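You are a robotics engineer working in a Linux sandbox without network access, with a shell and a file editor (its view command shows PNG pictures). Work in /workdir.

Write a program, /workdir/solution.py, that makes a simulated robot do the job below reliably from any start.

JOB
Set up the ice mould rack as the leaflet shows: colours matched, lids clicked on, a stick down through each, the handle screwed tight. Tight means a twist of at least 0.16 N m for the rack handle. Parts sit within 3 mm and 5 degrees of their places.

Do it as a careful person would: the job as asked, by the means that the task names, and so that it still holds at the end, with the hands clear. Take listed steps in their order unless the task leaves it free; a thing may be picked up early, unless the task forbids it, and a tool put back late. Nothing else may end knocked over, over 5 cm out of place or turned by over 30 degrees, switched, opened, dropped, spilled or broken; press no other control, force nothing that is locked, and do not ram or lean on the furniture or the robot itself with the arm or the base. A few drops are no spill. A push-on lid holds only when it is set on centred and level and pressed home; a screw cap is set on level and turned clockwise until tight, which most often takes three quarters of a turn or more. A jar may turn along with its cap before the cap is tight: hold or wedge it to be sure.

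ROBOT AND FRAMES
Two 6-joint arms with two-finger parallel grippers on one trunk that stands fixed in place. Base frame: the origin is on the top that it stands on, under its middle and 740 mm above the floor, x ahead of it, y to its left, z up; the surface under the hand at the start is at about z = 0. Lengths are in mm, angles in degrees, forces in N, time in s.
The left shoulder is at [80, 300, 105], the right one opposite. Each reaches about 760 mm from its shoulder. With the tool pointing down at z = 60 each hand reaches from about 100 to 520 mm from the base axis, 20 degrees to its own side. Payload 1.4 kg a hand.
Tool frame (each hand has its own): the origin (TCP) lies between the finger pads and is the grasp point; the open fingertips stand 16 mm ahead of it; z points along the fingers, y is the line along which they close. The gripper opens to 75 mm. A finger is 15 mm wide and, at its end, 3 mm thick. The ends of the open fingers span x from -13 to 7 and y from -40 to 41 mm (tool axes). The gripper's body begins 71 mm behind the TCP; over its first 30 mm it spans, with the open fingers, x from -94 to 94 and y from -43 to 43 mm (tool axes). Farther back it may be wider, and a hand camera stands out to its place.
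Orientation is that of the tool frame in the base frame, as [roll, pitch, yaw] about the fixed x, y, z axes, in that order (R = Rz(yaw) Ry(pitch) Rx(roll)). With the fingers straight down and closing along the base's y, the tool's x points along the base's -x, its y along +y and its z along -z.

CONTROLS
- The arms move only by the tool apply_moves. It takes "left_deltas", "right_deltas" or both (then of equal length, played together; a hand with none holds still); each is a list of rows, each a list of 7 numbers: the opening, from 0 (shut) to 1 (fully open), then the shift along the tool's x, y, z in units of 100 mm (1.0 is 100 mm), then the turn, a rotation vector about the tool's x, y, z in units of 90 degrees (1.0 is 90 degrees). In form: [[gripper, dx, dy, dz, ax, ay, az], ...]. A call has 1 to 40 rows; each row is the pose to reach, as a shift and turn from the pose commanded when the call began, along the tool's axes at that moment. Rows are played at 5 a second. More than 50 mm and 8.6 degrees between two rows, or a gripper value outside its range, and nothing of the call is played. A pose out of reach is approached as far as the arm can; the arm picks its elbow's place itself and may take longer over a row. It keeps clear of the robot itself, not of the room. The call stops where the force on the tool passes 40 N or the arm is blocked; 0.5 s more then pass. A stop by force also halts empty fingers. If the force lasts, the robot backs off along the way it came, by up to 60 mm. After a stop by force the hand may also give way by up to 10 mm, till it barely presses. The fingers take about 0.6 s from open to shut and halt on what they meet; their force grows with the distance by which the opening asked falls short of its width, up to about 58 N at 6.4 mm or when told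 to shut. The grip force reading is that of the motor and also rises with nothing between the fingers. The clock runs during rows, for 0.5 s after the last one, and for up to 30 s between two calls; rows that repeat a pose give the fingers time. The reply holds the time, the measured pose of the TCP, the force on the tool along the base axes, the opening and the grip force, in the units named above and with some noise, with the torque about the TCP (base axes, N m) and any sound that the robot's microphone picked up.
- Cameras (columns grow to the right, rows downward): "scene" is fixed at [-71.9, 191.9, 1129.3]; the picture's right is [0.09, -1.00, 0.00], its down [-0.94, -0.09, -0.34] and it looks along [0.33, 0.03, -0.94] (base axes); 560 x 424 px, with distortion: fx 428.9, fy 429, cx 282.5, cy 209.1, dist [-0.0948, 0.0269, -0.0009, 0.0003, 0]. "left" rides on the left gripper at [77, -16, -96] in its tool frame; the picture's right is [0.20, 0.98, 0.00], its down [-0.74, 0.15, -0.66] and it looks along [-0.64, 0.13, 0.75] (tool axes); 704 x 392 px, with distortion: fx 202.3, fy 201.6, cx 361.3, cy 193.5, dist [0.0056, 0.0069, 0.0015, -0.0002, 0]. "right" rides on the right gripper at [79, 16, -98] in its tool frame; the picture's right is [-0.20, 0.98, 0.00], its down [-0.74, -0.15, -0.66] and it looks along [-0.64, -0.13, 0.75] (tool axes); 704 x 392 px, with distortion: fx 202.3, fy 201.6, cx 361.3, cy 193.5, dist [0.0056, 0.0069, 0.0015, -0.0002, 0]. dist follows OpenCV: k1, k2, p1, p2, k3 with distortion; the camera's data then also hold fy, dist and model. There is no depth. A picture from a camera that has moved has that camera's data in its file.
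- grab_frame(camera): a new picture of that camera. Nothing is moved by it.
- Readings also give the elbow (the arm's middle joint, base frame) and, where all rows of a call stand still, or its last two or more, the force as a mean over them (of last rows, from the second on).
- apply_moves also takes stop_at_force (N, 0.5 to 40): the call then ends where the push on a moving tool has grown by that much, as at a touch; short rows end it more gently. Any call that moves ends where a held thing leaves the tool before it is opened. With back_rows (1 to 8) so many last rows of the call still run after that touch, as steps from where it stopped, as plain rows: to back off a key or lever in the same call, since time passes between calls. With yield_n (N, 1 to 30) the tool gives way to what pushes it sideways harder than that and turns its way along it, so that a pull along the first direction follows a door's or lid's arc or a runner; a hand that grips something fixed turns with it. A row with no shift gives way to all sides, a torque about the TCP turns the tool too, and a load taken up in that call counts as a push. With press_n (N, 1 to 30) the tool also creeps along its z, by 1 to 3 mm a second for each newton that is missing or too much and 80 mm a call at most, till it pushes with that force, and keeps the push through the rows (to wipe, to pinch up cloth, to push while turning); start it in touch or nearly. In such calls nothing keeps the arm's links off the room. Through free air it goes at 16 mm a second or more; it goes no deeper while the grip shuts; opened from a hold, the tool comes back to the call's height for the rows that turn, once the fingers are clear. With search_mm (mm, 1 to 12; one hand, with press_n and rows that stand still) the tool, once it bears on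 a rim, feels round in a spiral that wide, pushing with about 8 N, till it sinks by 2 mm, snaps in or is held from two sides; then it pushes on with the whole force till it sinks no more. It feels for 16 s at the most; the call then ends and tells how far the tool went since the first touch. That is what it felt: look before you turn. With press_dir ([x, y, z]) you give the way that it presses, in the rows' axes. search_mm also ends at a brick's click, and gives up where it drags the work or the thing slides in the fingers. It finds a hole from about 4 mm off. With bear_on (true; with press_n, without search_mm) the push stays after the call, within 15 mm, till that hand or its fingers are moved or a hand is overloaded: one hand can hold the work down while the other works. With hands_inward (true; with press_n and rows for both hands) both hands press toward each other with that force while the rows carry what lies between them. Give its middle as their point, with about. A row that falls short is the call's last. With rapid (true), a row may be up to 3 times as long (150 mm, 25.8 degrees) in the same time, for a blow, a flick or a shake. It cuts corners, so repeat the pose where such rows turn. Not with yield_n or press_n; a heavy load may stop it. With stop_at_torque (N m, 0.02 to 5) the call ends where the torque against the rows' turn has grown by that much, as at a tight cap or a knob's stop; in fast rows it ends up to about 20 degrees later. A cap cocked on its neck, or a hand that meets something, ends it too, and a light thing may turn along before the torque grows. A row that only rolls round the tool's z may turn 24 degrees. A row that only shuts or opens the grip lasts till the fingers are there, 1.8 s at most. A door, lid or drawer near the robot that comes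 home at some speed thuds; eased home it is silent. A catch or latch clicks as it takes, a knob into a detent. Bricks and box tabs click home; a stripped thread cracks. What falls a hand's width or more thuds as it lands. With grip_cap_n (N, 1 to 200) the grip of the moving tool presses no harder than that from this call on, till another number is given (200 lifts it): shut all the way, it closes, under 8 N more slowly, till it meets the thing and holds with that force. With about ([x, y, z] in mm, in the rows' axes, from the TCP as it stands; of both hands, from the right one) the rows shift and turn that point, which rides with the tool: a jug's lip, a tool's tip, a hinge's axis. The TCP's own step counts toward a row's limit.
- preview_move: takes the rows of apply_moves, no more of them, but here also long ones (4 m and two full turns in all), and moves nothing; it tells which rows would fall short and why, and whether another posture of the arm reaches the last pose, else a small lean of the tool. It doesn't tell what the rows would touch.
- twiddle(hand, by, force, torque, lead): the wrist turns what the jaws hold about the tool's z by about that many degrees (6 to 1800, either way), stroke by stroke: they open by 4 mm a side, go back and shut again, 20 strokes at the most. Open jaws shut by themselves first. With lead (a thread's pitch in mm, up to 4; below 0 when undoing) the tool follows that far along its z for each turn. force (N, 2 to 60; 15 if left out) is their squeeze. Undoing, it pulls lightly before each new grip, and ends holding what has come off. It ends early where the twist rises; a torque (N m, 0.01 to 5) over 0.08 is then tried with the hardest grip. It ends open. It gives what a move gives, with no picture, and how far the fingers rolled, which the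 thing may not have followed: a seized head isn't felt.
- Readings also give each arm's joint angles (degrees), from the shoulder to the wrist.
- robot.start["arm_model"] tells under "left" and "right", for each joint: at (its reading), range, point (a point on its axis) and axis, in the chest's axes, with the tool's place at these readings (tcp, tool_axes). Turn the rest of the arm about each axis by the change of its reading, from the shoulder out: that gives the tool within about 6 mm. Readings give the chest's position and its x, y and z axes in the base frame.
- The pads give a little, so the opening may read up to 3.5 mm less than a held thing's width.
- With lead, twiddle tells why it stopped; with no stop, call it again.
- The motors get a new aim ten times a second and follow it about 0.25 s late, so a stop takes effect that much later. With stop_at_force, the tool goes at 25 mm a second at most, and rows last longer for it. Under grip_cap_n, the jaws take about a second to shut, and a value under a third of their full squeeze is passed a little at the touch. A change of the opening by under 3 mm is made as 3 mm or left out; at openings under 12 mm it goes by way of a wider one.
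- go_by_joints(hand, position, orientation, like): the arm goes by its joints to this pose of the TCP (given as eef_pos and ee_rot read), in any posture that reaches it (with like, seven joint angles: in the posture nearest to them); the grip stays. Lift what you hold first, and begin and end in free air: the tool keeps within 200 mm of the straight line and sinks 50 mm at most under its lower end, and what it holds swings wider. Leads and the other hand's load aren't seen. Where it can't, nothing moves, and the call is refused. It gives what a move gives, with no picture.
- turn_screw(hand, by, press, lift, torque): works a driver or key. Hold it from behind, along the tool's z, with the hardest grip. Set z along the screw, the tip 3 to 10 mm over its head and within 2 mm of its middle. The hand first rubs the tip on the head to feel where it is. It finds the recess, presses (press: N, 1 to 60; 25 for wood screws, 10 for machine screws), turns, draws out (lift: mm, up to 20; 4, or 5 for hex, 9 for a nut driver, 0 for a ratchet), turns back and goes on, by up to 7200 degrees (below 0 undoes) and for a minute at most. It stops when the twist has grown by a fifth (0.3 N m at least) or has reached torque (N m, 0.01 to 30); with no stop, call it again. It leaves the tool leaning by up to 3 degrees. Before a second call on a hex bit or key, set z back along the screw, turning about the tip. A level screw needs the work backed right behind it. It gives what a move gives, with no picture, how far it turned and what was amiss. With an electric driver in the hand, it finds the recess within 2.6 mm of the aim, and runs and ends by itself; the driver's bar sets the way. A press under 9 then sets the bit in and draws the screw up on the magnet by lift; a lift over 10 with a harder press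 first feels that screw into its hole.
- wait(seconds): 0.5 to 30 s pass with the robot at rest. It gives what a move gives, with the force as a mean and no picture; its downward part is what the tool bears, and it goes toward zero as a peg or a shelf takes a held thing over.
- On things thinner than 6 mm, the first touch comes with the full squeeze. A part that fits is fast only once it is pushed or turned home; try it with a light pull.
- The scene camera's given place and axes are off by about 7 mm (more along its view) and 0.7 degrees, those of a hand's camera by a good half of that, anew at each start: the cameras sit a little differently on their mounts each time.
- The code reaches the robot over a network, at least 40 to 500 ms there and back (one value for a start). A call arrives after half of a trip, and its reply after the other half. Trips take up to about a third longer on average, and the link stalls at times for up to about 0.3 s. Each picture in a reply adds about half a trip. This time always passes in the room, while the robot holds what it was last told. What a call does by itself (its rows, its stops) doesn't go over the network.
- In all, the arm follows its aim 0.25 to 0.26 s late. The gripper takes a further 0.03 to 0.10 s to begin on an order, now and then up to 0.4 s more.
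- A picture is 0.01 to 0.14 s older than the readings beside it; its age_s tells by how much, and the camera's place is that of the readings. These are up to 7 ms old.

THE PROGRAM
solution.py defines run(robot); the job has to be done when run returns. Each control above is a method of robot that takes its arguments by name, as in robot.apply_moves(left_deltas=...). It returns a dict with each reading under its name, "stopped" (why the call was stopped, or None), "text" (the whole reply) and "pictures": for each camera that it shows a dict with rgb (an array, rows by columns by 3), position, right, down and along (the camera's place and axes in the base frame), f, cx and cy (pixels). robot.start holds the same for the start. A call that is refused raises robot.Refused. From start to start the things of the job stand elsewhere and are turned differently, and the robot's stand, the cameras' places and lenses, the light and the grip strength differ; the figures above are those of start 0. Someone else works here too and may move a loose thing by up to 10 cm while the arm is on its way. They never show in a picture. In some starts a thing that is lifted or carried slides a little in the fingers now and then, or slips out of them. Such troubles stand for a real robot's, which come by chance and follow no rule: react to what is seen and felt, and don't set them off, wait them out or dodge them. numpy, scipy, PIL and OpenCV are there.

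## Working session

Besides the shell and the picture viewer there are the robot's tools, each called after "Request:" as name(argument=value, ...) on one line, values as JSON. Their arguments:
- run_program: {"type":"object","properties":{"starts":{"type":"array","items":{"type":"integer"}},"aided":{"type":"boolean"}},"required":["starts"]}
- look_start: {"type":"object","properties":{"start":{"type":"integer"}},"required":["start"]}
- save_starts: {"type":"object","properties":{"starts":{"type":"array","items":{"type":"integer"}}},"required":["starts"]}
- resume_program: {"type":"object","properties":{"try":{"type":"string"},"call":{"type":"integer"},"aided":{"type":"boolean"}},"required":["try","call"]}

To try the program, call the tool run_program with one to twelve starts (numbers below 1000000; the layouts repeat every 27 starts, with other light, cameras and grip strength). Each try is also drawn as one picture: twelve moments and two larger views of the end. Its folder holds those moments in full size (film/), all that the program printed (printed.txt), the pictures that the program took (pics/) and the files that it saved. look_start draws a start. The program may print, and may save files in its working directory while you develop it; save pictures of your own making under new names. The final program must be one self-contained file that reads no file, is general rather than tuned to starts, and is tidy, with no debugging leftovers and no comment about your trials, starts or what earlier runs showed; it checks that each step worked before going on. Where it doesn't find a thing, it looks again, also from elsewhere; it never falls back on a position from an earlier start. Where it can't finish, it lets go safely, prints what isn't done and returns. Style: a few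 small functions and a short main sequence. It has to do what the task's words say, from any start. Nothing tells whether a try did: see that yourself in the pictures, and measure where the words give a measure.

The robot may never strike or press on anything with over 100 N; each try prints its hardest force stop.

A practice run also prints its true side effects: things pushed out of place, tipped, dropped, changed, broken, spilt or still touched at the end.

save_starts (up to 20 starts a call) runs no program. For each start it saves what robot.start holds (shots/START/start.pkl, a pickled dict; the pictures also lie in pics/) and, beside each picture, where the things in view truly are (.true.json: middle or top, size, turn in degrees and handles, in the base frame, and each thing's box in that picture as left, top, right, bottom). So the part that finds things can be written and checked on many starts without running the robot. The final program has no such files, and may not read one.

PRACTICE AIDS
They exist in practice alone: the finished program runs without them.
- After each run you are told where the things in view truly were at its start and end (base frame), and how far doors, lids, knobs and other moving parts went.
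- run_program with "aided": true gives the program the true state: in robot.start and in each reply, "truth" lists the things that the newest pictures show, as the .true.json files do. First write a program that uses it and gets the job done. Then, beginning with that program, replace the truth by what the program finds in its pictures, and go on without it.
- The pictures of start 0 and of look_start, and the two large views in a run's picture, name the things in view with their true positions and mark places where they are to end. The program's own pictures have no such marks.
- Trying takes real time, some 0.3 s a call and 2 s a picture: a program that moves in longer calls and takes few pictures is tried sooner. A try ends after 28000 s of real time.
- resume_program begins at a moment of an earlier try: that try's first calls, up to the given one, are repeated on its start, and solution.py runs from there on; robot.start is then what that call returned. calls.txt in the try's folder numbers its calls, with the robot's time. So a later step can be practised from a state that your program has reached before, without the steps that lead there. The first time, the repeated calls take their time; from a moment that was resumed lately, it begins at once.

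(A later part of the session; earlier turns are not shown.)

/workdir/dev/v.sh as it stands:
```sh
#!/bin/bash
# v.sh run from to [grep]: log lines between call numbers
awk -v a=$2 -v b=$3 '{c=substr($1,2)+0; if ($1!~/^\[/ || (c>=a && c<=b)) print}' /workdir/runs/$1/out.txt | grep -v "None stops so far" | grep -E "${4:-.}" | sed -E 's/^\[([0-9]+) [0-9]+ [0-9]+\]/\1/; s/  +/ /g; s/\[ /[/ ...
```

View /workdir/runs/042_start170/film.png

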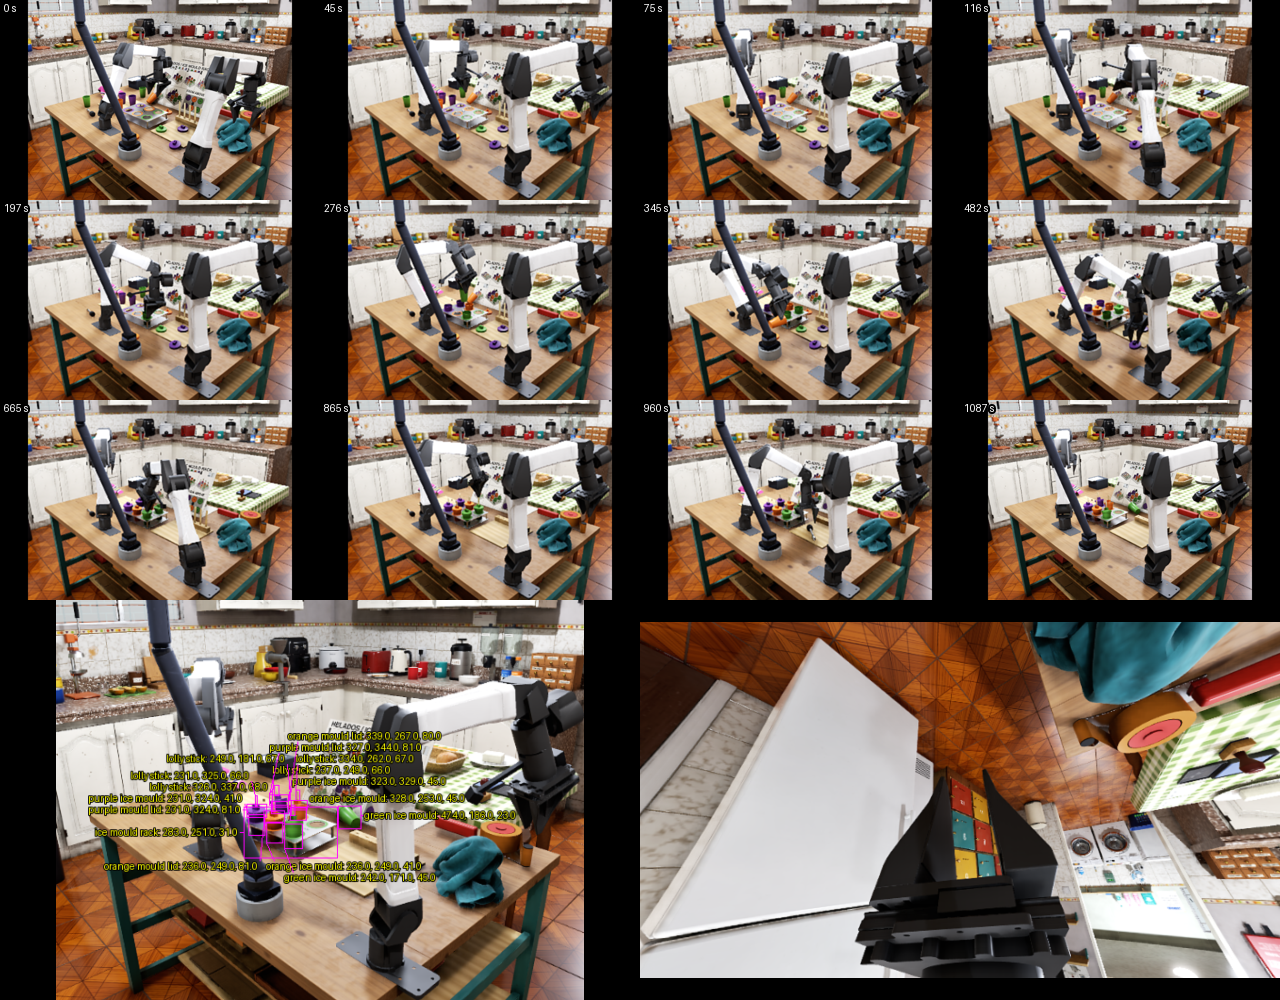

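```bash
cd /workdir/dev && cat src/n_job.py
```

```text
# ---------------------------------------------------------------- taking a part

def look_again(scene):
    """Looks over all the table for the parts that are missing."""
    scene.sweeps += 1
    views = [view for arm in scene.workers for view in sweep(scene, arm, DICE.uniform(-15, 15))]
    scene.update_holder(views)
    scene.update_parts(views, (PURPLE, ORANGE, GREEN, STEEL))
    log('swept', ' | '.join(f'{p} {p.middle.round().astype(int)} t{p.tilt:.0f} {p.score:.2f}' for p in scene.loose(scene.due())))


def relocate(scene, part, views):
    """Finds the things anew that lie round the place where a loose part was."""
    if isinstance(part, Stick):
        return look_again(scene)
    scene.update_parts(views, [part.colour], part.middle)
    log('relocated', ' | '.join(f'{p} {p.middle.round().astype(int)} t{p.tilt:.0f} {p.score:.2f}' for p in scene.loose() if p.colour == part.colour))


def watch(scene, arm, view):
    """Makes sure that the loose parts near by are still where they were."""
    for part in scene.loose((Mould, Lid, Handle)):
        if part.score > SURE and np.linalg.norm((part.middle - view.tool[:3, 3])[:2]) < 220 and part is not arm.held and not part.checked:
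            part.others = Obstacles(scene.solids(part))
            colouring = part.colouring(view)
            if colouring is not None and colouring < 0.1 and all(np.linalg.norm(part.middle - spot) > 20 for spot in scene.doubted):
                scene.doubted.append(part.middle)
                log('gone', part, part.middle, colouring)
                relocate(scene, part, [view] + scene.look_round(arm, part.middle))
                raise Trouble(f"the {part} seemed to be gone")


def sight(scene, part, view, *options):
    """Fits a loose part to a picture, a stick by way of its holder, and tells how well it matches."""
    if part not in scene.contents(scene.holder):
        return scene.examine(part, [view], *options)
    score = scene.examine(scene.holder, [view])
    scene.examine(part, [view], None, (3, 2))
    return score


def check(scene, arm, part, R=None):
    """Looks at a loose part from near by, and all round it if it is not as expected."""
    azimuth = heading(part.middle - arm.base)
    if isinstance(part, Stick) and R is not None:
        R = leaning(azimuth, 10, wrap(heading(part.place[:3, 1]) - azimuth, 180))
    R = leaning(azimuth, 10) if R is None else R
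    view, before = scene.look_at(arm, apply(part.place, part.focus * Z), R, part=part), part.place
    part.score = sight(scene, part, view)
    log('check', part, part.middle, part.tilt, part.score)
    enough = 0.65 - 0.07 * min(part.looks, 3)
    if part.score <= min(enough, 0.5):
        part.place, views = before, [view] + scene.look_round(arm, part.middle)
        part.score = 0 if isinstance(part, Stick) else scene.examine(part, views)
        log('check again', part, part.middle, part.tilt, part.score)
        if part.score <= enough:
            part.looks += 1
            return relocate(scene, part, views)
        view = max(views, key=part.agreement)
    part.checked = True
    part.orient(view)
    scene.table.forget(Obstacles(part.solids()))
    watch(scene, arm, view)


def pick(scene, arm, part, grasp, tool):
    """Takes a part and lifts it."""
    grip, part.checked = inv(tool) @ part.place, False
    scene.go(arm, up(part.rises[0]) @ tool)
    view, before = arm.look(), part.place
    score = sight(scene, part, view, np.minimum(part.freedom(), [4, 4, 1.5, 1.5, 1.5, 4]), (5, 3, 2), None, -9)
    log('hover', part, gap(before, part.place), score)
    if score < 0.25:
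        part.place = before
        if part.colouring(view) is not None:
            raise Trouble(f"the {part} is not where it was")
    if isinstance(part, Stick):  # seen edge-on, its distance shows badly
        farther = gap(before, part.place)[0]
        part.place = part.place @ shift((np.clip(0.4 * farther, -1.5, 1.5) - farther) * X)
    tool, out = part.place @ inv(grip), pull(scene, part)
    arm.straight(up(8) @ tool)
    arm.settle(up(8) @ tool)
    arm.straight(up(-2 * isinstance(part, Lid)) @ tool, free=False)
    arm.shut(grasp.squeeze)
    log('shut', arm.width, grasp.width, gap(arm.tool, tool), arm.force)
    if isinstance(part, Lid) and abs(arm.width + grasp.width - 30.5) < 3.5:
        grip = grip @ pose(spin(Z, 90))
    elif abs(arm.width - grasp.width + 1) > 3.5 or arm.width < 0.6:
        arm.open(grasp.opening)
        arm.straight(up(part.rises[0]) @ arm.tool)
        if isinstance(part, Stick):
            look_again(scene)
        raise Trouble(f"the {part} was not caught")
    arm.held, arm.slipped, arm.grip = part, False, nudged(np.eye(4), gap(arm.tool, tool) * (1, 0, not isinstance(part, Lid), 0, 1, 0)) @ grip
    if out.any():
        arm.straight(shift(out + 3 * Z) @ tool, free=False)
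    arm.straight(shift(out + part.rises[0] * Z) @ tool)


def follow_slide(scene, arm, view):
    """Where the held stick seems to have slid in the fingers, looks at it against two more backgrounds, and takes the middle one of the three."""
    stick = arm.held
    if slide := stick.slide(view):
        slides = [slide]
        for side in (-25, 25):
            scene.go(arm, shift(15 * Z + side * view.tool[:3, 1]) @ view.tool)
            slides.append(stick.slide(arm.look()))
        log('slides', slides)
        arm.grip = arm.grip @ up(-np.median(slides))
        stick.place = view.tool @ arm.grip
        scene.go(arm, view.tool)


def feel_grip(scene, arm, view, share=1.0):
    """Corrects where the held part sits in the fingers, trying wide turns and slides where a small correction does not fit."""
    part = arm.held
    old = arm.grip  # dbg
    if isinstance(part, Stick) and not part.misses:
        follow_slide(scene, arm, view)
    score = scene.examine(part, [view], np.multiply(part.slip, share), (8, 5, 3, 2), view.tool)
    if score < 0.45:
        fitted = part.place
        part.search(view, view.tool @ pose(spin(Y, np.arange(-40, 41, 2)), np.outer(range(-12, 7, 3), arm.grip[:3, 2])[:, None]).reshape(-1, 4, 4) @ arm.grip)
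        wide = scene.examine(part, [view], part.slip, (5, 3, 2), view.tool)
        log('wide', score, wide, gap(np.eye(4), inv(view.tool) @ part.place @ inv(old)))
        if wide < score + 0.2:
            part.place = fitted
    arm.grip = inv(view.tool) @ part.place
    log('in hand', gap(np.eye(4), arm.grip @ inv(old)), score)


def let_go(arm, place):
    part, arm.held = arm.held, None
    part.place, part.oriented, part.misses = place, False, 0
    arm.push((0, 0, 0), 0)
    arm.open(min(arm.width + 17, 75))
    with suppress(Trouble):
        arm.straight(up(part.rises[0]) @ arm.tool)


def touch_down(scene, arm, tool):
    """Brings the held part down on the table, after a look at the spot."""
    part = arm.held
    watch(scene, arm, scene.look_at(arm, (tool @ arm.grip)[:3, 3], tool[:3, :3], 150))
    scene.go(arm, up(part.rises[0]) @ tool)
    arm.straight(up(-2) @ tool, free=False, mm=7)
    log('touch down', part, (tool @ arm.grip)[:3, 3], gap(arm.tool, tool), arm.force)


def plan_swing(scene, arm):
    """Tool poses that swing round the knob of the held handle while its foot stands on the table, or None."""
    knob, lean, share = apply(arm.grip, KNOB * Z), lean_of(arm.grip), np.linspace(0, 1, 9)
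    grips = pinch(KNOB, 0, lean + (-22 - lean) * share) @ shift(-knob)
    spots = np.reshape([spot for spot in free_spots(scene, arm.held, 25) if not spot[2] and spot[0] > 20], (-1, 1, 1, 1, 3))
    tilts = np.outer((-4, 0, 4), 1 - share) - 4 * share
    tools = (pose(spin(Z, ANY_WAY)[:, None, None] @ spin(Y, tilts), spots) @ grips).reshape(-1, len(share), 4, 4)
    q = arm.joints_for(np.concatenate([tools, up(25) @ tools[:, ::8]], 1))
    tools, q = (column[slack(q).min(1) > 4] for column in (tools, q))
    room = arm.room(q[:, :9:4], scene.obstacles(arm), arm.width).min(1) if len(tools) else np.zeros(1)
    if room.max() < 4:
        return None
    q, ahead = q[:, 0], tools[:, 0, 2, 2]
    cost = 4 * ramp(room, 16, 4) + 99 * (room < 4) + abs(q[:, 4:]).sum(1) / 60 + ramp(q[:, 2], 70, 20) + abs(q[:, 0] - arm.q[0]) / 300 - 6 * ahead
    log('swing', lean, (tools[cost.argmin(), 0] @ arm.grip)[:3, 3], tilt_of(tools[cost.argmin(), 0] @ pose(DOWN)), q[cost.argmin()], room[cost.argmin()])
    return tools[cost.argmin()]


def swing(scene, arm, tools):
    """Stands the handle on the table, swings the loosened fingers round its knob till they hold it from above, and looks how they do."""
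    part, knob = arm.held, apply(arm.grip, KNOB * Z)
    touch_down(scene, arm, tools[0])
    arm.push(knob, 5)
    arm.shut(13)
    tools = shift((arm.tool @ arm.grip - tools[0] @ arm.grip)[:3, 3]) @ tools
    log('stands', apply(arm.tool, arm.grip[:3, 3]), arm.force)
    sunk = 0
    for tool in tools:
        arm.send(along([arm.aim, arm.loaded(arm.joints_for(up(-sunk) @ tool), knob, 7)], 12, 3))
        sunk = (apply(tool, knob) - apply(arm.tool, knob))[2]
        log('   swung', apply(arm.tool, knob) - apply(tool, knob), arm.force, arm.width)
        if sunk > 10:
            break
    arm.shut(part.squeeze)
    standing = arm.tool
    arm.straight(up(25) @ standing)
    view = arm.look()
    x, lean = grid(range(-9, 10, 3), range(-90, 10)).reshape(-1, 2).T
    places = standing @ shift(np.outer(x, X) + knob) @ inv(pinch(KNOB, 0, lean))
    sink = places[:, 2, 3] - 7 * np.hypot(places[:, 0, 2], places[:, 1, 2])
    part.search(view, view.tool @ inv(standing) @ (shift(np.outer(-sink, Z)) @ places)[abs(sink) < 16])
    log('found', lean_of(inv(view.tool) @ part.place), apply(inv(view.tool) @ part.place, 105 * Z))
    scene.examine(part, [view], part.slip, (5, 3, 2, 2), view.tool)
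    arm.grip = inv(view.tool) @ part.place
    log('fitted', lean_of(arm.grip), apply(arm.grip, 105 * Z), arm.grip[:3, 3])


def upright(scene, arm):
    """Gets the knob of the held handle into the fingers from above. One that keeps missing the stud is stood on the table and looked at again."""
    part = arm.held
    for again in (part.misses == 6, False):
        if -76 < lean_of(arm.grip) < 30 and (again or not part.goes_home(arm.grip, arm.width)) and (tools := plan_swing(scene, arm)) is not None:
            swing(scene, arm, tools)


# ---------------------------------------------------------------- putting a part in the rack

FACE = 18  # the steps of a stroke from one of the knob's ten faces to the next
BESIDE = 38.0  # how far along the rack from the stud its top is bare, with the most room between the lids
OVERSHOT = 2.1  # how much farther from the camera the socket is made out than it is
TRIES = np.array([(0, 0), (0, 0), (3, 0), (-3, 0), (0, 2.3), (0, -2.3), (0, 0), (6, 0), (-6, 0)])  # where to aim after so many misses, along the tool's x and y


def track_rack(scene, arm, view):
    """Corrects where the rack is, and looks round for it if it is not there."""
    old = scene.rack.place  # dbg
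    score = scene.examine(scene.rack, [view])
    log('rack', gap(old, scene.rack.place), score)
    if score < 0.3:
        tops = [80 * (hole in scene.seated(Lid)) or 74 * (hole in scene.seated(Mould)) for hole in range(6)]
        views = scene.look_round(arm, scene.rack.middle)
        scene.move(scene.rack, max((search_rack(view, tops) for view in views), key=lambda found: found[0])[1])
        scene.examine(scene.rack, views)
        raise Trouble("the rack has been moved")


def hover(scene, arm, tool):
    """Brings the held part over the place of its release; a stick or the handle so that the camera has its foot against something plain."""
    over = up(arm.held.rises[1]) @ tool
    if isinstance(arm.held, Handle):
        return scene.go(arm, shift(BESIDE * arm.side * scene.rack.place[:3, 1]) @ over)
    if isinstance(arm.held, Stick):
        foot, eye = apply(over, [arm.grip[:3, 3], arm.mount()[:3, 3]])
        back = (foot - eye) * (1, 1, 0) * (foot[2] - Lid.seat - Lid.rim[1]) / (foot - eye)[2]
        for side in np.array([-17, 17]) * arm.side * (-1) ** arm.held.misses:
            with suppress(NoWay):
                return scene.go(arm, shift(back + side * unit(over[:3, 1] * (1, 1, 0))) @ over)
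    scene.go(arm, over)


def aim_at(scene, arm, hole, tool):
    """Brings the held part over a hole, looks at both, and gives the tool's pose for the part's release there."""
    part, grip = arm.held, arm.grip
    turned = scene.rack.place[:3, :3].T @ (tool @ grip)[:3, :3]
    hover(scene, arm, tool)
    view = arm.look()
    old = scene.rack.place  # dbg
    score = scene.examine(scene.rack, [view], [3, 3, 0.01, 0.01, 0.01, 0.7], (4, 3, 2))
    log('rack near', gap(old, scene.rack.place), score)
    if score < 0.3:
        raise Trouble("the rack is not where it was")
    feel_grip(scene, arm, view, 0.4 if isinstance(part, Handle) else 1)
    if np.linalg.norm(gap(grip, arm.grip)[3:]) > 8:
        raise Trouble(f"the {part} has turned in the fingers")
    spot = scene.rack.seat_for(hole, part.release)[:3, 3]
    if isinstance(part, Stick):
        lid = scene.seated(Lid)[hole]
        if scene.examine(lid, [view], [1.5, 1.5, 0.3, 1, 1, 0.01], (4, 3, 2)) > 0.4:
            log('slot', apply(lid.place, lid.height * Z) - spot, lid.tilt)
            spot[:2] = apply(lid.place, lid.height * Z)[:2]
    log('truly', part.middle, truths(part.middle))
    return pose(scene.rack.place[:3, :3] @ turned, spot + TRIES[part.misses % len(TRIES)] @ unit(tool[:3, :2].T * (1, 1, 0))) @ inv(arm.grip)


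def foot_height(arm):
    return (arm.tool @ arm.grip)[2, 3]


def feed(arm, tool, touch, end):
    """Lines the held part's foot up over the height at which it may touch, and lowers it step by step. Tells whether it has got to the end."""
    foot, spot = arm.grip[:3, 3], (tool @ arm.grip)[:3, 3]
    aim, last = up(-spot[2]) @ tool, np.inf
    arm.straight(up(touch + 13) @ aim)
    arm.settle(up(touch + 13) @ aim, foot)
    for height in np.arange(touch + 7, end - 9, -5):
        arm.straight(up(height) @ aim, free=False)
        log('   fed', height, apply(arm.tool, foot) - spot * (1, 1, 0), arm.force)
        if foot_height(arm) < end or foot_height(arm) > max(last - 2.6, height + 4):
            break
        last = foot_height(arm)
        if last > touch + 1:
            aim = shift(0.7 * (spot - apply(arm.tool, foot)) * (1, 1, 0)) @ aim
    return foot_height(arm) < end


def put_mould(scene, arm, tool):
    if not feed(arm, tool, Rack.centre, Rack.centre - 8):
        return False
    arm.straight(tool, free=False, mm=7)
    return foot_height(arm) < Mould.release + 6


def hook(scene, arm, tool):
    """Tilts the held lid, hooks its skirt over the mould's rim, and levels it."""
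    foot = apply(tool, arm.grip[:3, 3])
    stages = ((14, 6, 20), (14, 6, 8), (14, -3.5, 7), (0, -2.5, 4), (0, 0, -2))
    ways = np.array([[shift(foot + aside * way + rise * Z) @ pose(spin(np.cross(Z, way), tilt)) @ shift(-foot) @ tool for tilt, aside, rise in stages]
                     for way in circle(1, n=8)])
    q = arm.joints_for(ways[:, :3])
    under = [mould for mould in scene.seated(Mould).values() if np.linalg.norm((mould.middle - foot)[:2]) < 10]
    spare = np.minimum(slack(q), arm.room(q, scene.obstacles(arm, *under), arm.width) + 3).min(1)
    if spare.max() < 0.5:
        return feed(arm, tool, Lid.seat + 4, Lid.seat)
    first, *rest = ways[(np.minimum(spare, 5) + DICE.uniform(0, 1, len(ways)) - 9 * (spare < 0.5)).argmax()]
    arm.straight(first)
    arm.settle(first, arm.grip[:3, 3])
    for T in rest:
        arm.straight(T, free=False, mm=4)
    log('hooked', apply(arm.tool, arm.grip[:3, 3]) - foot, arm.force, spare.round())


def put_lid(scene, arm, tool):
    """Sets a lid on its mould and presses it till it clicks."""
    foot, arm.heard = arm.grip[:3, 3], ""
    hook(scene, arm, tool)
    for newtons in range(8, 39, 6):
        if "snap" in arm.heard or arm.force[2] > 33 or foot_height(arm) > Lid.seat + 5:
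            break
        arm.push(foot, newtons)
    log('pressed', newtons, apply(arm.tool, foot) - apply(tool, foot), arm.force)
    return "snap" in arm.heard


def put_stick(scene, arm, tool):
    """Feeds a stick into its slot, and lets it slide down till the fingers shut on nothing above it."""
    if not feed(arm, tool, Lid.seat + Lid.height, Stick.release + 5):
        if (longer := foot_height(arm) - Lid.seat - Lid.height) > 1:
            arm.grip = arm.grip @ up(-min(longer + 1, 12))
        return False
    opening = arm.width + 15
    for _ in range(5):
        arm.open(opening)
        arm.straight(up(max(Stick.seat + Stick.height + 20 - arm.tool[2, 3], 0)) @ arm.tool)
        arm.shut(arm.squeeze)
        log('slid', arm.width)
        if arm.width < 0.6:
            break
        arm.straight(up(-12) @ arm.tool, free=False)
    return True


def stroke(arm, tool, knob):
    """The joint angles, two degrees apart, of the longest clockwise stroke about the knob that passes this tool pose; and where it does."""
    axis = shift(*apply(tool, knob)[:2], 0)
    q = arm.joints_for(axis @ pose(spin(Z, np.arange(180, -181, -2))) @ inv(axis) @ tool)
    free = np.r_[(slack(q[:-1]) > 2) & (abs(np.diff(q, axis=0)).max(1) < 12) & (arm.own_room(q[:-1], 46) > 6), False]
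    first = last = 90
    while free[last + 1] and last < 144:
        last += 1
    while first and free[first - 1] and last - first < 90:
        first -= 1
    log('strokes', first, last)
    return q[first:last + 1], 90 - first


def tighten(arm, tool):
    """Screws the handle down stroke by stroke, bearing on it so that the rack stays put. Tells whether it has got tight."""
    knob = apply(arm.grip, KNOB * Z)
    q, at = stroke(arm, tool, knob)
    turned = careful = snug = 0
    for _ in range(40):
        twist = 0
        with suppress(Trouble):
            while at < len(q) - 1 and twist < TIGHT and snug < 30:
                step = min(1 if turned < careful else 6, len(q) - 1 - at)
                at, turned = at + step, turned + 2 * step
                arm.send(along([arm.aim, arm.loaded(q[at] + np.clip(8 * (q[at] - arm.q), -arm.PLAY, arm.PLAY), knob, 9)], 25, 7))
                twist = arm.reply[arm.hand + "_ft_torque"][2]
                careful, snug = turned + 30 if twist > 0.16 else careful, snug + 2 * step if twist > 0.24 else 0
                if twist > 0.16 or at == len(q) - 1:  # dbg
                    log('turn', turned, twist, rotvec(arm.tool[:3, :3] @ arm.tool_at(arm.aim)[:3, :3].T)[2], apply(arm.tool, knob) - apply(tool, knob), arm.force, arm.width)
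        tight, snug = twist >= TIGHT or snug >= 30, 0
        if (tight and turned > 360) or turned > 2500:
            return tight
        arm.push(knob, 0)
        arm.open(46)
        back = at % FACE if at >= FACE else 0
        arm.follow(q[back:at + 1:3][::-1], free=False)
        arm.shut(Handle.squeeze)
        at, arm.slipped = back, False
        if arm.width < 20:
            raise Trouble("the handle has not stayed on the stud")
    return False


def put_handle(scene, arm, tool):
    """Sets the handle's socket on the stud, and screws it tight."""
    tool = shift(OVERSHOT * unit((tool @ (arm.grip - arm.mount()))[:3, 3] * (1, 1, 0))) @ tool
    feed(arm, tool, Rack.stud_top - 1, Handle.seat - 1)
    log('on stud', foot_height(arm), truths(scene.rack.middle))
    if abs(foot_height(arm) - Handle.release) > 3.5:
        return False
    arm.held.tight = tighten(arm, up(foot_height(arm) - Handle.release) @ tool)
    return True


def shown_seated(scene, part, views):
    """Whether the pictures show a part at its place in the rack."""
    seat, score = part.place, scene.examine(part, views, [1.5, 1.5, 2, 1, 1, 0.01])
    log('PLACED', part, part.hole, gap(seat, part.place), score, truths(part.middle))
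    part.place = seat
    return score > 0.5


def confirm(scene, arm, part):
    """Makes sure by sight that a part is where it has been put in the rack."""
    if not shown_seated(scene, part, [scene.look_at(arm, apply(part.place, part.height * Z), arm.tool[:3, :3])]):
        if not shown_seated(scene, part, views := scene.look_round(arm, part.middle)):
            look_for(scene, part, views)
            raise Trouble(f"the {part} is not in its place")


def look_for(scene, part, views):
    """Finds a part that has got away: a mould or a stick may have fallen into its place."""
    part.hole, lost = None, part.place
    for hole in scene.free_holes(part) if isinstance(part, (Mould, Stick)) and type(part) is scene.due() else ():
        part.hole, part.place = hole, scene.rack.seat_for(hole, part.seat)
        if np.linalg.norm((part.place - lost)[:2, 3]) < 30 and shown_seated(scene, part, views):
            return
    scene.things.remove(part)
    scene.update_parts(views, [part.colour], lost[:3, 3])


def deliver(scene, arm, wanted):
    """Puts the held part in the rack, or on the table for another grip."""
    part = arm.held
    if type(part) is scene.due() is Handle and arm.width > 20 and np.isfinite(home_costs(scene, part, [6])[0, scene.workers.index(arm), 0]):
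        upright(scene, arm)
    hole, tool = destination(scene, arm, wanted)
    if hole is not None:
        view = scene.look_at(arm, (scene.rack.middle + scene.rack.seat_for(hole, 48)[:3, 3]) / 2, tool[:3, :3], 140)
        track_rack(scene, arm, view)
    else:
        view = arm.look()
    feel_grip(scene, arm, view)
    hole, tool = destination(scene, arm, hole)
    log('deliver', part, hole, arm.joints_for(tool))
    if hole is None:
        touch_down(scene, arm, tool)
        return let_go(arm, tool @ arm.grip)
    tool = aim_at(scene, arm, hole, tool)
    if not {Mould: put_mould, Lid: put_lid, Stick: put_stick, Handle: put_handle}[type(part)](scene, arm, tool):
        part.misses += 1
        arm.straight(up(part.release + part.rises[1] - foot_height(arm)) @ arm.tool)
        raise Trouble(f"the {part} did not go in")
    part.hole = hole
    let_go(arm, up(part.seat - part.release) @ tool @ arm.grip)
    if not isinstance(part, Handle):
        confirm(scene, arm, part)


# ---------------------------------------------------------------- the job

FAULTS = (Trouble, ValueError, LookupError)  # the last two come from pictures that show too little to reckon with


def draw_aside(scene, part):
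    """Draws the rack by its stud a little away from a part that lies half under it."""
    rack = scene.rack
    side = apply(inv(rack.place), part.middle)[:2] / rack.bulk[0][:2]
    away = -rack.place[:3, abs(side).argmax()] * np.sign(side[abs(side).argmax()])
    others = np.vstack([moved_balls(other.place, other.balls) for other in scene.loose() if other is not part] + [(0, 0, 0, 52)])
    rooms = Obstacles(rack.solids()).apart(moved_balls(pose(p=np.outer(range(42 - scene.drawn), -away)), others))
    drag = away * np.cumprod(rooms[1:] >= min(rooms[0], 3)).sum()
    ways = [(*accesses(arm, [rack.by_stud], rack.place, [0 * Z, 30 * Z, drag, drag + 30 * Z], scene.obstacles(arm, rack)), arm) for arm in scene.workers]
    cost, (tool,), arm = min(ways, key=lambda way: way[0])
    log('draw', part, drag, cost, arm.hand)
    scene.drawn += max(int(np.linalg.norm(drag)), 15)
    if np.isfinite(cost) and drag.any():
        arm.opening, before = rack.by_stud.opening, rack.place
        track_rack(scene, arm, scene.look_at(arm, rack.middle, tool[:3, :3]))
        tool = rack.place @ inv(before) @ tool
        scene.go(arm, up(30) @ tool)
        arm.straight(tool, free=False)
        arm.shut(rack.by_stud.squeeze)
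        start = arm.tool
        arm.haul(shift(drag) @ start)
        log('drawn', arm.width, gap(arm.tool, shift(drag) @ tool), arm.force)
        scene.move(rack, shift((arm.tool - start)[:3, 3] * (1, 1, 0)) @ rack.place)
        arm.push((0, 0, 0), 0)
        arm.open(rack.by_stud.opening)
        arm.straight(up(30) @ arm.tool)
        track_rack(scene, arm, scene.look_at(arm, rack.middle, tool[:3, :3]))
        check(scene, arm, part)


def advance(scene):
    """Takes one step toward having the parts that are due in the rack, after freeing those that lie in it."""
    scene.daring, racked = 0, Obstacles(scene.rack.solids())
    for part in scene.loose(Plastic):
        if part.score > SURE and scene.drawn < 30 and part.middle[2] < 35 and racked.distance(part.middle, 30) < 22:
            if not np.isfinite(grasp_costs(scene, part, [part.place])).any():
                return draw_aside(scene, part)
    wanted = [part for part in scene.loose((Lid, Handle)) if ill_placed(scene, part)][:1] or [part for part in scene.loose(scene.due()) if scene.free_holes(part)]
    sure = [part for part in wanted if part.score > SURE or part.checked]
    unchecked = sorted((part for part in wanted if not part.checked and part.looks < 3), key=lambda part: part.looks - part.score)
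    way = choose(scene, sure) if sure else None
    if way is None and unchecked:
        part = unchecked[0]
        part.looks += 1
        return check(scene, sorted(scene.workers, key=lambda arm: np.linalg.norm(part.middle - arm.base))[-(part.looks == 2)], part)
    if way is None and sure:
        scene.daring = 4
        way = choose(scene, sure)
    if way is None:
        log('no way', *[f'{p} {p.middle}' for p in sure])
        return look_again(scene)
    part, arm, grasp, hole = way
    log('choose', part, part.middle, part.tilt, arm.hand, part.grasps.index(grasp), hole)
    tool = reach(scene, arm, part, part.place, part.rises[0], [grasp])[1][0]
    part.failures.append(tool)
    arm.opening = grasp.opening
    if part.checked:
        pick(scene, arm, part, grasp, tool)
        deliver(scene, arm, hole)
    else:
        check(scene, arm, part, tool[:3, :3])
        part.failures.pop()


def recover(scene):
    """Makes sure of what the hands hold after something has gone wrong, and looks for what they have lost."""
    for arm in scene.workers:
        if arm.held and not arm.slipped:
            arm.shut(arm.squeeze)
        if arm.held and (arm.slipped or arm.width < 0.6):
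            part, spot = arm.held, arm.tool[:3, 3]
            log('LOST', part, spot, arm.width)
            let_go(arm, arm.tool @ arm.grip)
            look_for(scene, part, scene.look_round(arm, spot))


def assemble(scene):
    """Puts all the parts in the rack, in the leaflet's order."""
    done = vain = 0
    while scene.due() and vain < 24 and scene.sweeps < 4:
        checkpoint(scene)
        try:
            holding = [arm for arm in scene.workers if arm.held]
            deliver(scene, holding[0], None) if holding else advance(scene)
        except FAULTS:
            log('TROUBLE', trouble_text())
            vain += 1
            with suppress(*FAULTS):
                recover(scene)
        vain += 1
        if done < (count := len(scene.things) - len(scene.loose(Thing))):
            done, vain, scene.sweeps = count, 0, 0


def retire(scene):
    """Leaves what a hand still holds on the table, takes the hands clear, and tells what is not done."""
    for arm in scene.workers:
        with suppress(*FAULTS):
            if arm.held:
                tool = destination(scene, arm, None, home=False)[1]
                touch_down(scene, arm, tool)
                let_go(arm, tool @ arm.grip)
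        with suppress(*FAULTS):
            scene.park(arm)
    missing = [f"{count - len(scene.seated(kind))} x {kind.__name__.lower()}" for kind, count in JOB.items() if len(scene.seated(kind)) < count]
    missing += ["tightening the handle" for handle in scene.seated(Handle).values() if not handle.tight]
    print("Not done: " + ", ".join(missing) if missing else "The rack is set up.")


def run(robot):
    robot = Spy(robot)  # dbg
    scene = Scene(robot)
    try:
        survey(scene)
        brief(scene)  # dbg
        assemble(scene)
    except FAULTS as fault:
        log('FAULT', trouble_text())
        print(f"Stopped: {fault}.")
    checkpoint(scene)
    retire(scene)
    log('ALL DONE' if scene.due() is None else 'GAVE UP')
```

```bash
cd /workdir/dev && W=190 ./v.sh 042_start170 660 778 | grep -v "head pan" | grep -v "   fed" | head -90
```

```text
660 fed 80.50 [0.7 1.7 80.9] [0.6 -1.6 2.2]
661 fed 75.50 [0.8 -0. 75.8] [-0.4 -0.3 0.9]
662 fed 70.50 [0.5 0.4 71.2] [0.7 0.3 1.2]
665 slid 0.00
670 PLACED stick 5 [0. -0.1 -0. 0.3 0. 0. ] 1.00 
670 choose handle [81.7 483. 21.1] 83.13 left 6 None
672 check handle [81.3 483.7 20. ] 83.52 0.83
672 choose handle [81.2 484.4 16.2] 84.92 left 6 None
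673 >> preview_move None every row is in reach
675 hover handle [-1.9 1. -3.3 0.4 0.7 -0. ] 0.79
680 shut 30.70 31 [0.1 1.3 -1. 0.1 -0.1 -0.1] [0.4 1.1 2.9]
682 in hand [0.1 0.2 -2.2 -0.1 0.2 -0.3] 0.86
682 deliver handle None [-60.4 22.8 98.8 57.4 0.1 62.9]
686 touch down handle [210.5 -65.9 14.8] [-0. 0.3 0.4 -0.1 -0.2 -0.2] [-0.5 -0.2 2.3]
689 choose handle [267. 22.1 24. ] 85.00 left 1 6
691 check handle [269.4 27.1 21.6] 87.05 0.69
691 choose handle [269.4 26.7 23.9] 84.90 left 1 6
693 hover handle [0.1 0.4 -1.5 0.1 -0.1 0. ] 0.65
699 shut 30.70 31 [-2.4 -1.3 -1.6 0.2 -0.1 0.1] [0.4 0.8 0.9]
700 swing -69.93 [130. 20. 0.] 69.93 [-74.7 -47.3 163.4 -6.4 -3.6 1.6] 20.51
704 touch down handle [130. 20. 0.] [6.3 0.1 -1.7 -0.1 1.2 0.2] [-1.4 0.9 3.1]
706 stands [129.7 14.2 3.1] [-0.9 -0.9 4.9]
707 >> apply_moves None left hand out of reach, approached as far as the arm can: row 2 (row 2: the arm would meet the robot's body; short by 10.0 mm and 3.0 degrees)
707 TROUBLE the arm fell short
708 swing -69.93 [130. 20. 0.] 69.93 [-74.7 -47.3 163.4 -6.4 -3.6 1.6] 20.51
710 TROUBLE the arm did not get there
711 swing -69.93 [130. 20. 0.] 69.93 [-74.7 -47.3 163.4 -6.4 -3.6 1.6] 20.51
715 touch down handle [130. 20. 0.] [5.8 1.6 -1.8 -0.2 1.4 0. ] [0.2 -0.1 4.1]
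717 stands [128.1 14.3 3.3] [0.7 -0.7 5.6]
718 >> apply_moves None left hand out of reach, approached as far as the arm can: row 2 (row 2: the arm would meet the robot's body; short by 10.0 mm and 3.0 degrees)
718 TROUBLE the arm fell short
719 swing -69.93 [130. 20. 0.] 69.93 [-74.7 -47.3 163.4 -6.4 -3.6 1.6] 20.51
721 TROUBLE the arm did not get there
722 swing -69.93 [130. 20. 0.] 69.93 [-74.7 -47.3 163.4 -6.4 -3.6 1.6] 20.51
726 touch down handle [130. 20. 0.] [5.8 1.1 -0.7 -0.1 1.1 0. ] [-1. 1.7 4.3]
728 stands [129.3 15.9 3.5] [-0.4 -1.2 5.4]
729 >> apply_moves None left hand out of reach, approached as far as the arm can: row 1 (row 1: the arm would meet the robot's body; short by 5.0 mm and 1.0 degrees)
729 TROUBLE the arm fell short
730 swing -69.93 [130. 20. 0.] 69.93 [-74.7 -47.3 163.4 -6.4 -3.6 1.6] 20.51
732 TROUBLE the arm did not get there
733 swing -69.93 [130. 20. 0.] 69.93 [-74.7 -47.3 163.4 -6.4 -3.6 1.6] 20.51
737 touch down handle [130. 20. 0.] [2.4 0.4 -0.4 -0.1 0.7 0.2] [-0.4 1.2 2.3]
739 stands [128.5 20.5 -0.6] [-1.1 -0.6 3.9]
740 >> apply_moves None left hand out of reach, approached as far as the arm can: row 1 (row 1: the arm would meet the robot's body; short by 10.0 mm and 2.0 degrees)
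740 TROUBLE the arm fell short
741 swing -69.93 [130. 20. 0.] 69.93 [-74.7 -47.3 163.4 -6.4 -3.6 1.6] 20.51
743 TROUBLE the arm did not get there
744 swing -69.93 [130. 20. 0.] 69.93 [-74.7 -47.3 163.4 -6.4 -3.6 1.6] 20.51
748 touch down handle [130. 20. 0.] [-5.6 0.5 -0.8 -0. -1.2 -0.1] [1. -1.1 1.2]
749 >> apply_moves None left hand out of reach, approached as far as the arm can: row 2 (row 2: the arm would meet the robot's body; short by 4.0 mm and 1.0 degrees)
749 TROUBLE the arm fell short
750 swing -69.93 [130. 20. 0.] 69.93 [-74.7 -47.3 163.4 -6.4 -3.6 1.6] 20.51
751 >> preview_move None every row is in reach
755 touch down handle [130. 20. 0.] [-5.2 0.3 -0.4 0. -0.8 0.1] [-0.2 0.2 0.1]
757 stands [121.4 53.6 -37.1] [0.1 -0.5 0.5]
758 >> apply_moves None left hand out of reach, approached as far as the arm can: row 1 (row 1: the arm would meet the robot's body; short by 11.0 mm and 0.0 degrees)
758 TROUBLE the arm fell short
759 swing -69.93 [130. 20. 0.] 69.93 [-74.7 -47.3 163.4 -6.4 -3.6 1.6] 20.51
760 >> preview_move None every row is in reach
764 touch down handle [130. 20. 0.] [-5.5 0.1 -2.3 -0.1 -0.8 0. ] [-1. -0.4 0.9]
766 stands [119.5 52.8 -39.5] [1.4 0.1 0.2]
767 >> apply_moves None left hand out of reach, approached as far as the arm can: row 1 (row 1: the arm would meet the robot's body; short by 10.0 mm and 0.0 degrees)
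767 TROUBLE the arm fell short
769 >> preview_move None left hand would fall short: row 1, 2, 3, 4, 5, 6, 7, 8, 9, 10, 11, 12, 13, 14, 15, 16, 17, 18, 19, 20, 21, 22, 23, 24, 25, 26 (row 1: the arm would meet the robot's 
769 barred 0 0 1
770 >> preview_move None every row is in reach
774 touch down handle [121.3 468.7 6.8] [1.2 0. 2.7 -0.3 0.2 0. ] [0.2 1.5 4.2]
778 GAVE UP
```

```bash
cd /workdir/dev && cat src/d_arm.py
```

```text
# ---------------------------------------------------------------- moving

class Trouble(Exception):
    """A step has not worked."""


class NoWay(Trouble):
    """A move has not been begun."""


def steps(start, end, mm, degrees):
    """Joint angles from start (left out) to end, so close together that the tool moves by this much at most."""
    tools = forward(0, np.linspace(start, end, 9))
    shifts = np.linalg.norm(np.diff(tools[:, :3, 3], axis=0), axis=1)
    turns = np.degrees(np.linalg.norm(np.diff(tools[:, :3, :3], axis=0), axis=(1, 2))) / 2 ** 0.5
    return np.linspace(start, end, 2 + int(8 * max(shifts.max() / mm, turns.max() / degrees)))[1:]


def along(points, mm, degrees):
    return np.vstack([steps(start, end, mm, degrees) for start, end in zip(points, points[1:])])


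class Arm(ArmModel):
    """One arm with its hand. Poses are true ones; joint angles are those that are read."""

    PLAY = np.array([0.2, 0.48, 0.4, 0.28, 0.28, 0.25])  # how far friction keeps each joint behind its aim
    STIFFNESS = np.radians([80, 80, 80, 10, 10, 10]) * 1000  # N mm for each degree that a joint is off its aim

    def __init__(self, robot, hand):
        self.robot, self.hand, self.side = robot, hand, 1 if hand == "left" else -1
        start = self.read_pose(robot.start)
        super().__init__((60, 300 * self.side, 105), start, inv(start) @ camera_pose(robot.start["pictures"][hand]))
        self.heard, self.slipped = "", False
        self.read(robot.start)
        self.rest = self.joints_for(self.over(50 if hand == "left" else -25, 290, 230, 23))
        self.aim, self.trust, self.opening = self.q.copy(), np.ones(6), 75.0
        self.wood, self.casts = np.ones(1), []  # how warm the table has looked to its camera, and how the greys have
        self.held = self.grip = None  # the part in the fingers, and its pose in the tool's axes
        self.squeeze = 10

    def read_pose(self, reply):
        roll, pitch, yaw = reply[self.hand + "_ee_rot"]
        return pose(spin(Z, yaw) @ spin(Y, pitch) @ spin(X, roll), reply[self.hand + "_eef_pos"])

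    def read(self, reply):
        self.reply, self.q = reply, inverse(self.base, self.read_pose(reply))
        self.width, self.force = reply[self.hand + "_grip_width"], np.array(reply[self.hand + "_wrist_force"])
        self.heard += "".join(line for line in reply["text"].splitlines() if "heard" in line)
        self.slipped |= "left the tool" in reply["text"]

    @property
    def tool(self):
        return self.tool_at(self.q)

    @property
    def carried(self):
        return None if self.held is None else moved_balls(self.grip, self.held.balls)

    def look(self):
        if self.held:
            self.held.place = self.tool @ self.grip
        return View(self.robot.grab_frame(camera=self.hand)["pictures"][self.hand], self)

    def rows(self, aims):
        rows = [[self.opening / 75, *gap(forward(0, self.aim), T) / np.repeat([100, 90], 3)] for T in forward(0, aims)]
        return {self.hand + "_deltas": np.array(rows).tolist()}

    def barred(self, path):
        """Where a way leads close by the robot's body: how many of its postures the robot would take before it stops short, if it would."""
        if self.own_room(path, self.opening).min() < 30:
            with suppress(self.robot.Refused):
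                if short := re.search(r"row (\d+): the arm would meet", self.robot.preview_move(**self.rows(path[:40]))["text"]):
                    return int(short[1]) - 1
        return None

    def send(self, aims, **options):
        """Plays rows that take the joints' aims through these angles."""
        for some in np.split(aims, range(40, len(aims), 40)):
            try:
                self.read(self.robot.apply_moves(**self.rows(some), **options))
            except self.robot.Refused as refusal:
                raise NoWay(refusal) from None
            self.aim = some[-1].copy()
            if self.reply["stopped"] or "short by" in self.reply["text"]:
                self.aim, self.trust = self.q.copy(), np.zeros(6)
                raise Trouble(self.reply["stopped"] or "the arm fell short")

    def follow(self, path, free=True):
        """Takes the joints through these angles, with their aims leading by the play."""
        lead, aims = np.clip(self.aim - self.q, -self.PLAY, self.PLAY), [self.aim]
        for last, q in zip([self.q, *path], path):
            lead = np.clip(lead + 8 * (q - last), -self.PLAY, self.PLAY)
            aims.append(q + lead)
        before = self.q
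        self.send(along(aims, 40, 7.5))
        if free:
            settled = (abs(self.q - before) > 2) & (abs(lead) == self.PLAY)
            self.aim -= settled * (1 - 0.8 * self.trust) * (self.aim - self.q - lead)
            self.trust[settled] = 1

    def straight(self, T, free=True, mm=12):
        """Takes the tool along a straight line to T."""
        step = gap(self.tool, T)
        count = 1 + int(max(np.linalg.norm(step[:3]) / mm, np.linalg.norm(step[3:]) / 6))
        path = self.joints_for(np.array([nudged(self.tool, step * part) for part in np.linspace(0, 1, count + 1)[1:]]))
        if slack(path).min() < -1:
            raise NoWay("the way is out of reach")
        self.follow(path, free)

    def settle(self, T, point=(0, 0, 0), within=1.0):
        """Corrects the joints till this point of the tool is where T has it."""
        goal = self.joints_for(T)
        for attempt in range(6):
            if np.linalg.norm(apply(self.tool, point) - apply(T, point)) < within * (1 + attempt / 8) and abs(goal - self.q).max() < 0.6:
                break
            beyond = np.where(abs(goal - self.q) > 0.1, goal + 0.8 * self.PLAY * np.sign(goal - self.q), self.q)
            self.send(along([self.aim, beyond, beyond, goal], 40, 7.5))
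            self.aim += np.clip(0.5 * (self.q - goal), -0.2, 0.2)

    def haul(self, T, newtons=30):
        """Takes the tool to T against a resistance, by leading the aims with what the joints lag, up to this force."""
        for _ in range(25):
            way = (T - self.tool)[:3, 3]
            if np.linalg.norm(way) < 3 or np.linalg.norm(self.force) > newtons:
                break
            goal = self.joints_for(shift(min(8 / np.linalg.norm(way) - 1, 0) * way) @ T)
            self.send(along([self.aim, self.aim + 0.8 * (goal - self.q)], 12, 3))
            log('   hauled', gap(self.tool, T), self.force)

    def loaded(self, q, point, newtons, twist=0.0):
        """The aims with which this point of the tool bears down so hard at q, and twists clockwise with so many N m."""
        tools = self.tool_at(q + 0.01 * np.eye(7, 6))
        lifts = apply(tools, [point])[:, 0, 2]
        turns = np.radians([rotvec(T[:3, :3] @ tools[6, :3, :3].T)[2] for T in tools[:6]])
        return q - (newtons * (lifts[:6] - lifts[6]) + 1000 * twist * turns) / np.radians(0.01) / self.STIFFNESS

    def push(self, point, newtons, twist=0.0):
        self.send(along([self.aim, self.loaded(self.q, point, newtons, twist)], 25, 5))

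    def open(self, width):
        self.opening = float(width)
        self.send(self.aim[None])

    def shut(self, newtons):
        self.opening, self.squeeze = 0.0, newtons
        for _ in range(2):
            with suppress(Trouble):
                return self.send(np.tile(self.aim, (3, 1)), grip_cap_n=newtons)

    def balls(self, q, opening, carried=None):
        """The hand, the forearm and what is carried, as rows of balls for each set of joint angles."""
        joints, tool = self.links_at(q)
        finger = FINGER + (0, opening / 2, 0, 0)
        hand = [CAMERA * (1, -self.side, 1, 1), BODY, finger, finger * (1, -1, 1, 1)] + ([] if carried is None else [carried])
        links = np.stack([joints[n] + (joints[n + 1] - joints[n]) * part for n, part in ((2, 0.5), (2, 0), (1, 0.75), (1, 0.5), (1, 0.25), (1, 0))], -2)
        return np.concatenate([moved_balls(tool, np.vstack(hand)), np.insert(links, 3, 45, -1)], -2)

    def own_room(self, q, opening, carried=None):
        """How far the hand and what it carries keep from where the robot stops it short of the mast, the arm's own base and its upper arm."""
        joints, tool = chain(self.base * Z, q)
        finger = GUARD[:3] + (0, opening / 2, 0, 0)
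        hand = [finger, finger * (1, -1, 1, 1), GUARD[3:] * (1, self.side, 1, 1)] + ([] if carried is None else [carried + (0, 0, 0, 22)])
        balls = moved_balls(tool, np.vstack(hand))
        centres, (shoulder, elbow) = balls[..., :3], joints[:2, ..., None, :]
        part = np.clip(((centres - shoulder) * (elbow - shoulder)).sum(-1, keepdims=True) / UPPER ** 2, 0, 1)
        upper = np.linalg.norm(centres - shoulder - part * (elbow - shoulder), axis=-1) - 30 + 33 * part[..., 0]
        foot, post, mast = (np.linalg.norm(centres - np.clip(centres, middle - corner, middle + corner), axis=-1)
                            for middle, corner in np.array([(0 * Z, (21, 86, 54)), (0 * Z, 51 * Z), (self.base * (-1, -1, 0), 30 * Z)]))
        return (np.min([upper, foot, post - 25, mast - 50], 0) - balls[..., 3]).min(-1)

    def room(self, q, obstacles, opening, carried=None):
        return np.minimum(obstacles.clearance(self.balls(q, opening, carried)), self.own_room(q, opening, carried) - 5)

    def solids(self):
        """The arm at rest, as the other one has to mind it."""
        joints, tool = self.links_at(self.rest)
        links = [link_solid(start, end, 48) for start, end in zip(joints, joints[1:])]
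        base = [(shift(*self.base[:2], 0), solid) for solid in ((0, 0, 52, 52, 0, 70), (0, 0, 46, 46, 70, 150))]
        return links + base + [(tool, (85, 35, 25, 25, -200, -55)), (tool, (30, 40, 25, 5, -55, 18))]

    def over(self, azimuth, radius, z, tilt=0.0, roll=0.0, side=0.0):
        """A tool pose, told from the arm's own base."""
        return pose(leaning(azimuth, tilt, roll, side), (*self.base[:2], z) + spin(Z, azimuth) @ (radius * X))

    def waypoints(self, ends):
        """Postures that lift the hand from both ends of a way, and high ones between them."""
        lifted = [shift(T[:3, 3] + rise * Z - back * T[:3, 2]) @ pose(spin(spin(Z, q[0]) @ Y, -lean) @ T[:3, :3]) for q, T in zip(ends, self.tool_at(ends))
                  for rise, back in ((25, 0), (0, 35), (55, 0), (20, 60), (90, 0), (130, 0)) for lean in (0, 12, 24)]
        high = [np.r_[q[0], self.joints_for(self.over(0, radius, 235, tilt))[1:5], q[5]]
                for q in np.linspace(*ends, 4) for radius, tilt in ((210, 18), (290, 24), (420, 42))]
        return np.vstack([self.joints_for(np.array(lifted)), high])

    def route(self, goal, obstacles, wary):
        """Joint angles to pass on a way to the goal, or None. Where wary, the way keeps well clear of the obstacles; else more ways are tried."""
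        carried, opening = self.carried, max(self.width, self.opening)
        ends = np.array([self.q, goal])
        rooms, places = self.room(ends, obstacles, opening, carried), forward(0, ends)[:, :3, 3]

        def clear(q):
            away = np.linalg.norm(forward(0, q)[:, None, :3, 3] - places, axis=-1)
            needed = (np.minimum(rooms, 6) - 1.5 + (0.08 if wary else 0.04) * away).min(1)
            return self.room(q, obstacles, opening, carried) >= np.minimum(needed, 14 if wary else 8)
        nodes = self.waypoints(ends)
        if not wary:
            nodes = np.r_[nodes, nodes + DICE.normal(0, 8, nodes.shape), nodes + DICE.normal(0, 20, nodes.shape)]
        nodes = np.r_[ends, nodes[(slack(nodes) > 1.5) & clear(nodes)]]
        lengths = np.linalg.norm((nodes[:, None] - nodes) * (1, 1, 1, 0.7, 0.7, 0.4), axis=-1) + 3
        proven, refusals = np.zeros(lengths.shape, bool), 0
        for _ in range(700):
            ahead, path = dijkstra(lengths, indices=1, return_predecessors=True)[1], [0]
            while path[-1] > 1 or len(path) == 1:
                path.append(ahead[path[-1]])
            if path[-1] != 1 or refusals > 15:
                return None
            for a, b in zip(path, path[1:]):
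                q = steps(nodes[a], nodes[b], 14, 6)
                proven[a, b] = proven[a, b] or all(clear(q[n::3]).all() for n in range(min(3, len(q))))
                if not proven[a, b]:
                    break
            else:
                legs = [np.r_[steps(nodes[a], nodes[b], 30, 6.5), nodes[[b]]] for a, b in zip(path, path[1:])]
                if (taken := self.barred(np.vstack(legs))) is None:
                    return list(np.vstack(legs))
                leg, refusals = (np.cumsum([len(leg) for leg in legs]) <= taken).sum(), refusals + 1
                a, b = path[leg:leg + 2]
                log('barred', taken, leg, len(legs))
            lengths[a, b] = lengths[b, a] = np.inf
        return None

    def travel(self, T, obstacles):
        """Takes the tool to T through free air."""
        goal = self.joints_for(T)
        path = slack(goal) > 0 and (self.route(goal, obstacles, True) or self.route(goal, obstacles, False))
        if not path:
            raise NoWay("there is no clear way")
        self.follow(path)
        if abs(self.q - goal).max() > 1.5:
            self.send(np.tile(self.aim, (3, 1)))
        if abs(gap(self.tool, T) / np.repeat([20, 5], 3)).max() > 1:
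            raise Trouble("the arm did not get there")
```

```bash
cd /workdir/runs/042_start170 && ls film pics | head -30; ls pics | tail -30; sed -n '668,712p' calls.txt | cut -c1-200
```

```text
film:
00_0s.png
01_45s.png
02_75s.png
03_116s.png
04_197s.png
05_276s.png
06_345s.png
07_482s.png
08_665s.png
09_865s.png
10_960s.png
11_1087s.png

pics:
000_left.json
000_left.png
000_right.json
000_right.png
000_scene.json
000_scene.png
008_left.json
008_left.png
010_left.json
010_left.png
012_left.json
012_left.png
015_left.json
015_left.png
017_left.json
720_left.json
720_left.png
722_left.json
722_left.png
725_left.json
725_left.png
732_left.json
732_left.png
734_left.json
734_left.png
741_left.json
741_left.png
744_left.json
744_left.png
753_left.json
753_left.png
764_left.json
764_left.png
775_left.json
775_left.png
787_left.json
787_left.png
798_left.json
798_left.png
805_left.json
805_left.png
814_left.json
814_left.png
825_left.json
825_left.png
668 912.5 s apply_moves
669 913.7 s apply_moves
670 913.8 s grab_frame
671 922.1 s apply_moves
672 922.2 s grab_frame
673 924.3 s preview_move
674 925.7 s apply_moves
675 925.7 s grab_frame
676 926.8 s apply_moves
677 927.9 s apply_moves
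678 929.1 s apply_moves
679 929.9 s apply_moves
680 931.8 s apply_moves
681 933.0 s apply_moves
682 935.2 s grab_frame
683 945.3 s apply_moves
684 945.4 s grab_frame
685 947.5 s apply_moves
686 949.0 s apply_moves
687 949.8 s apply_moves
688 950.8 s apply_moves
689 951.9 s apply_moves
690 958.6 s apply_moves
691 958.6 s grab_frame
692 960.1 s apply_moves
693 960.2 s grab_frame
694 961.2 s apply_moves
695 962.4 s apply_moves
696 963.5 s apply_moves
697 964.7 s apply_moves
698 965.5 s apply_moves
699 967.3 s apply_moves
700 968.4 s apply_moves
701 973.8 s apply_moves
702 973.9 s grab_frame
703 976.9 s apply_moves
704 978.5 s apply_moves
705 979.5 s apply_moves
706 980.6 s apply_moves
707 981.6 s apply_moves
708 982.8 s apply_moves
709 986.1 s apply_moves
710 987.3 s apply_moves
711 988.5 s apply_moves
712 990.0 s apply_moves
```

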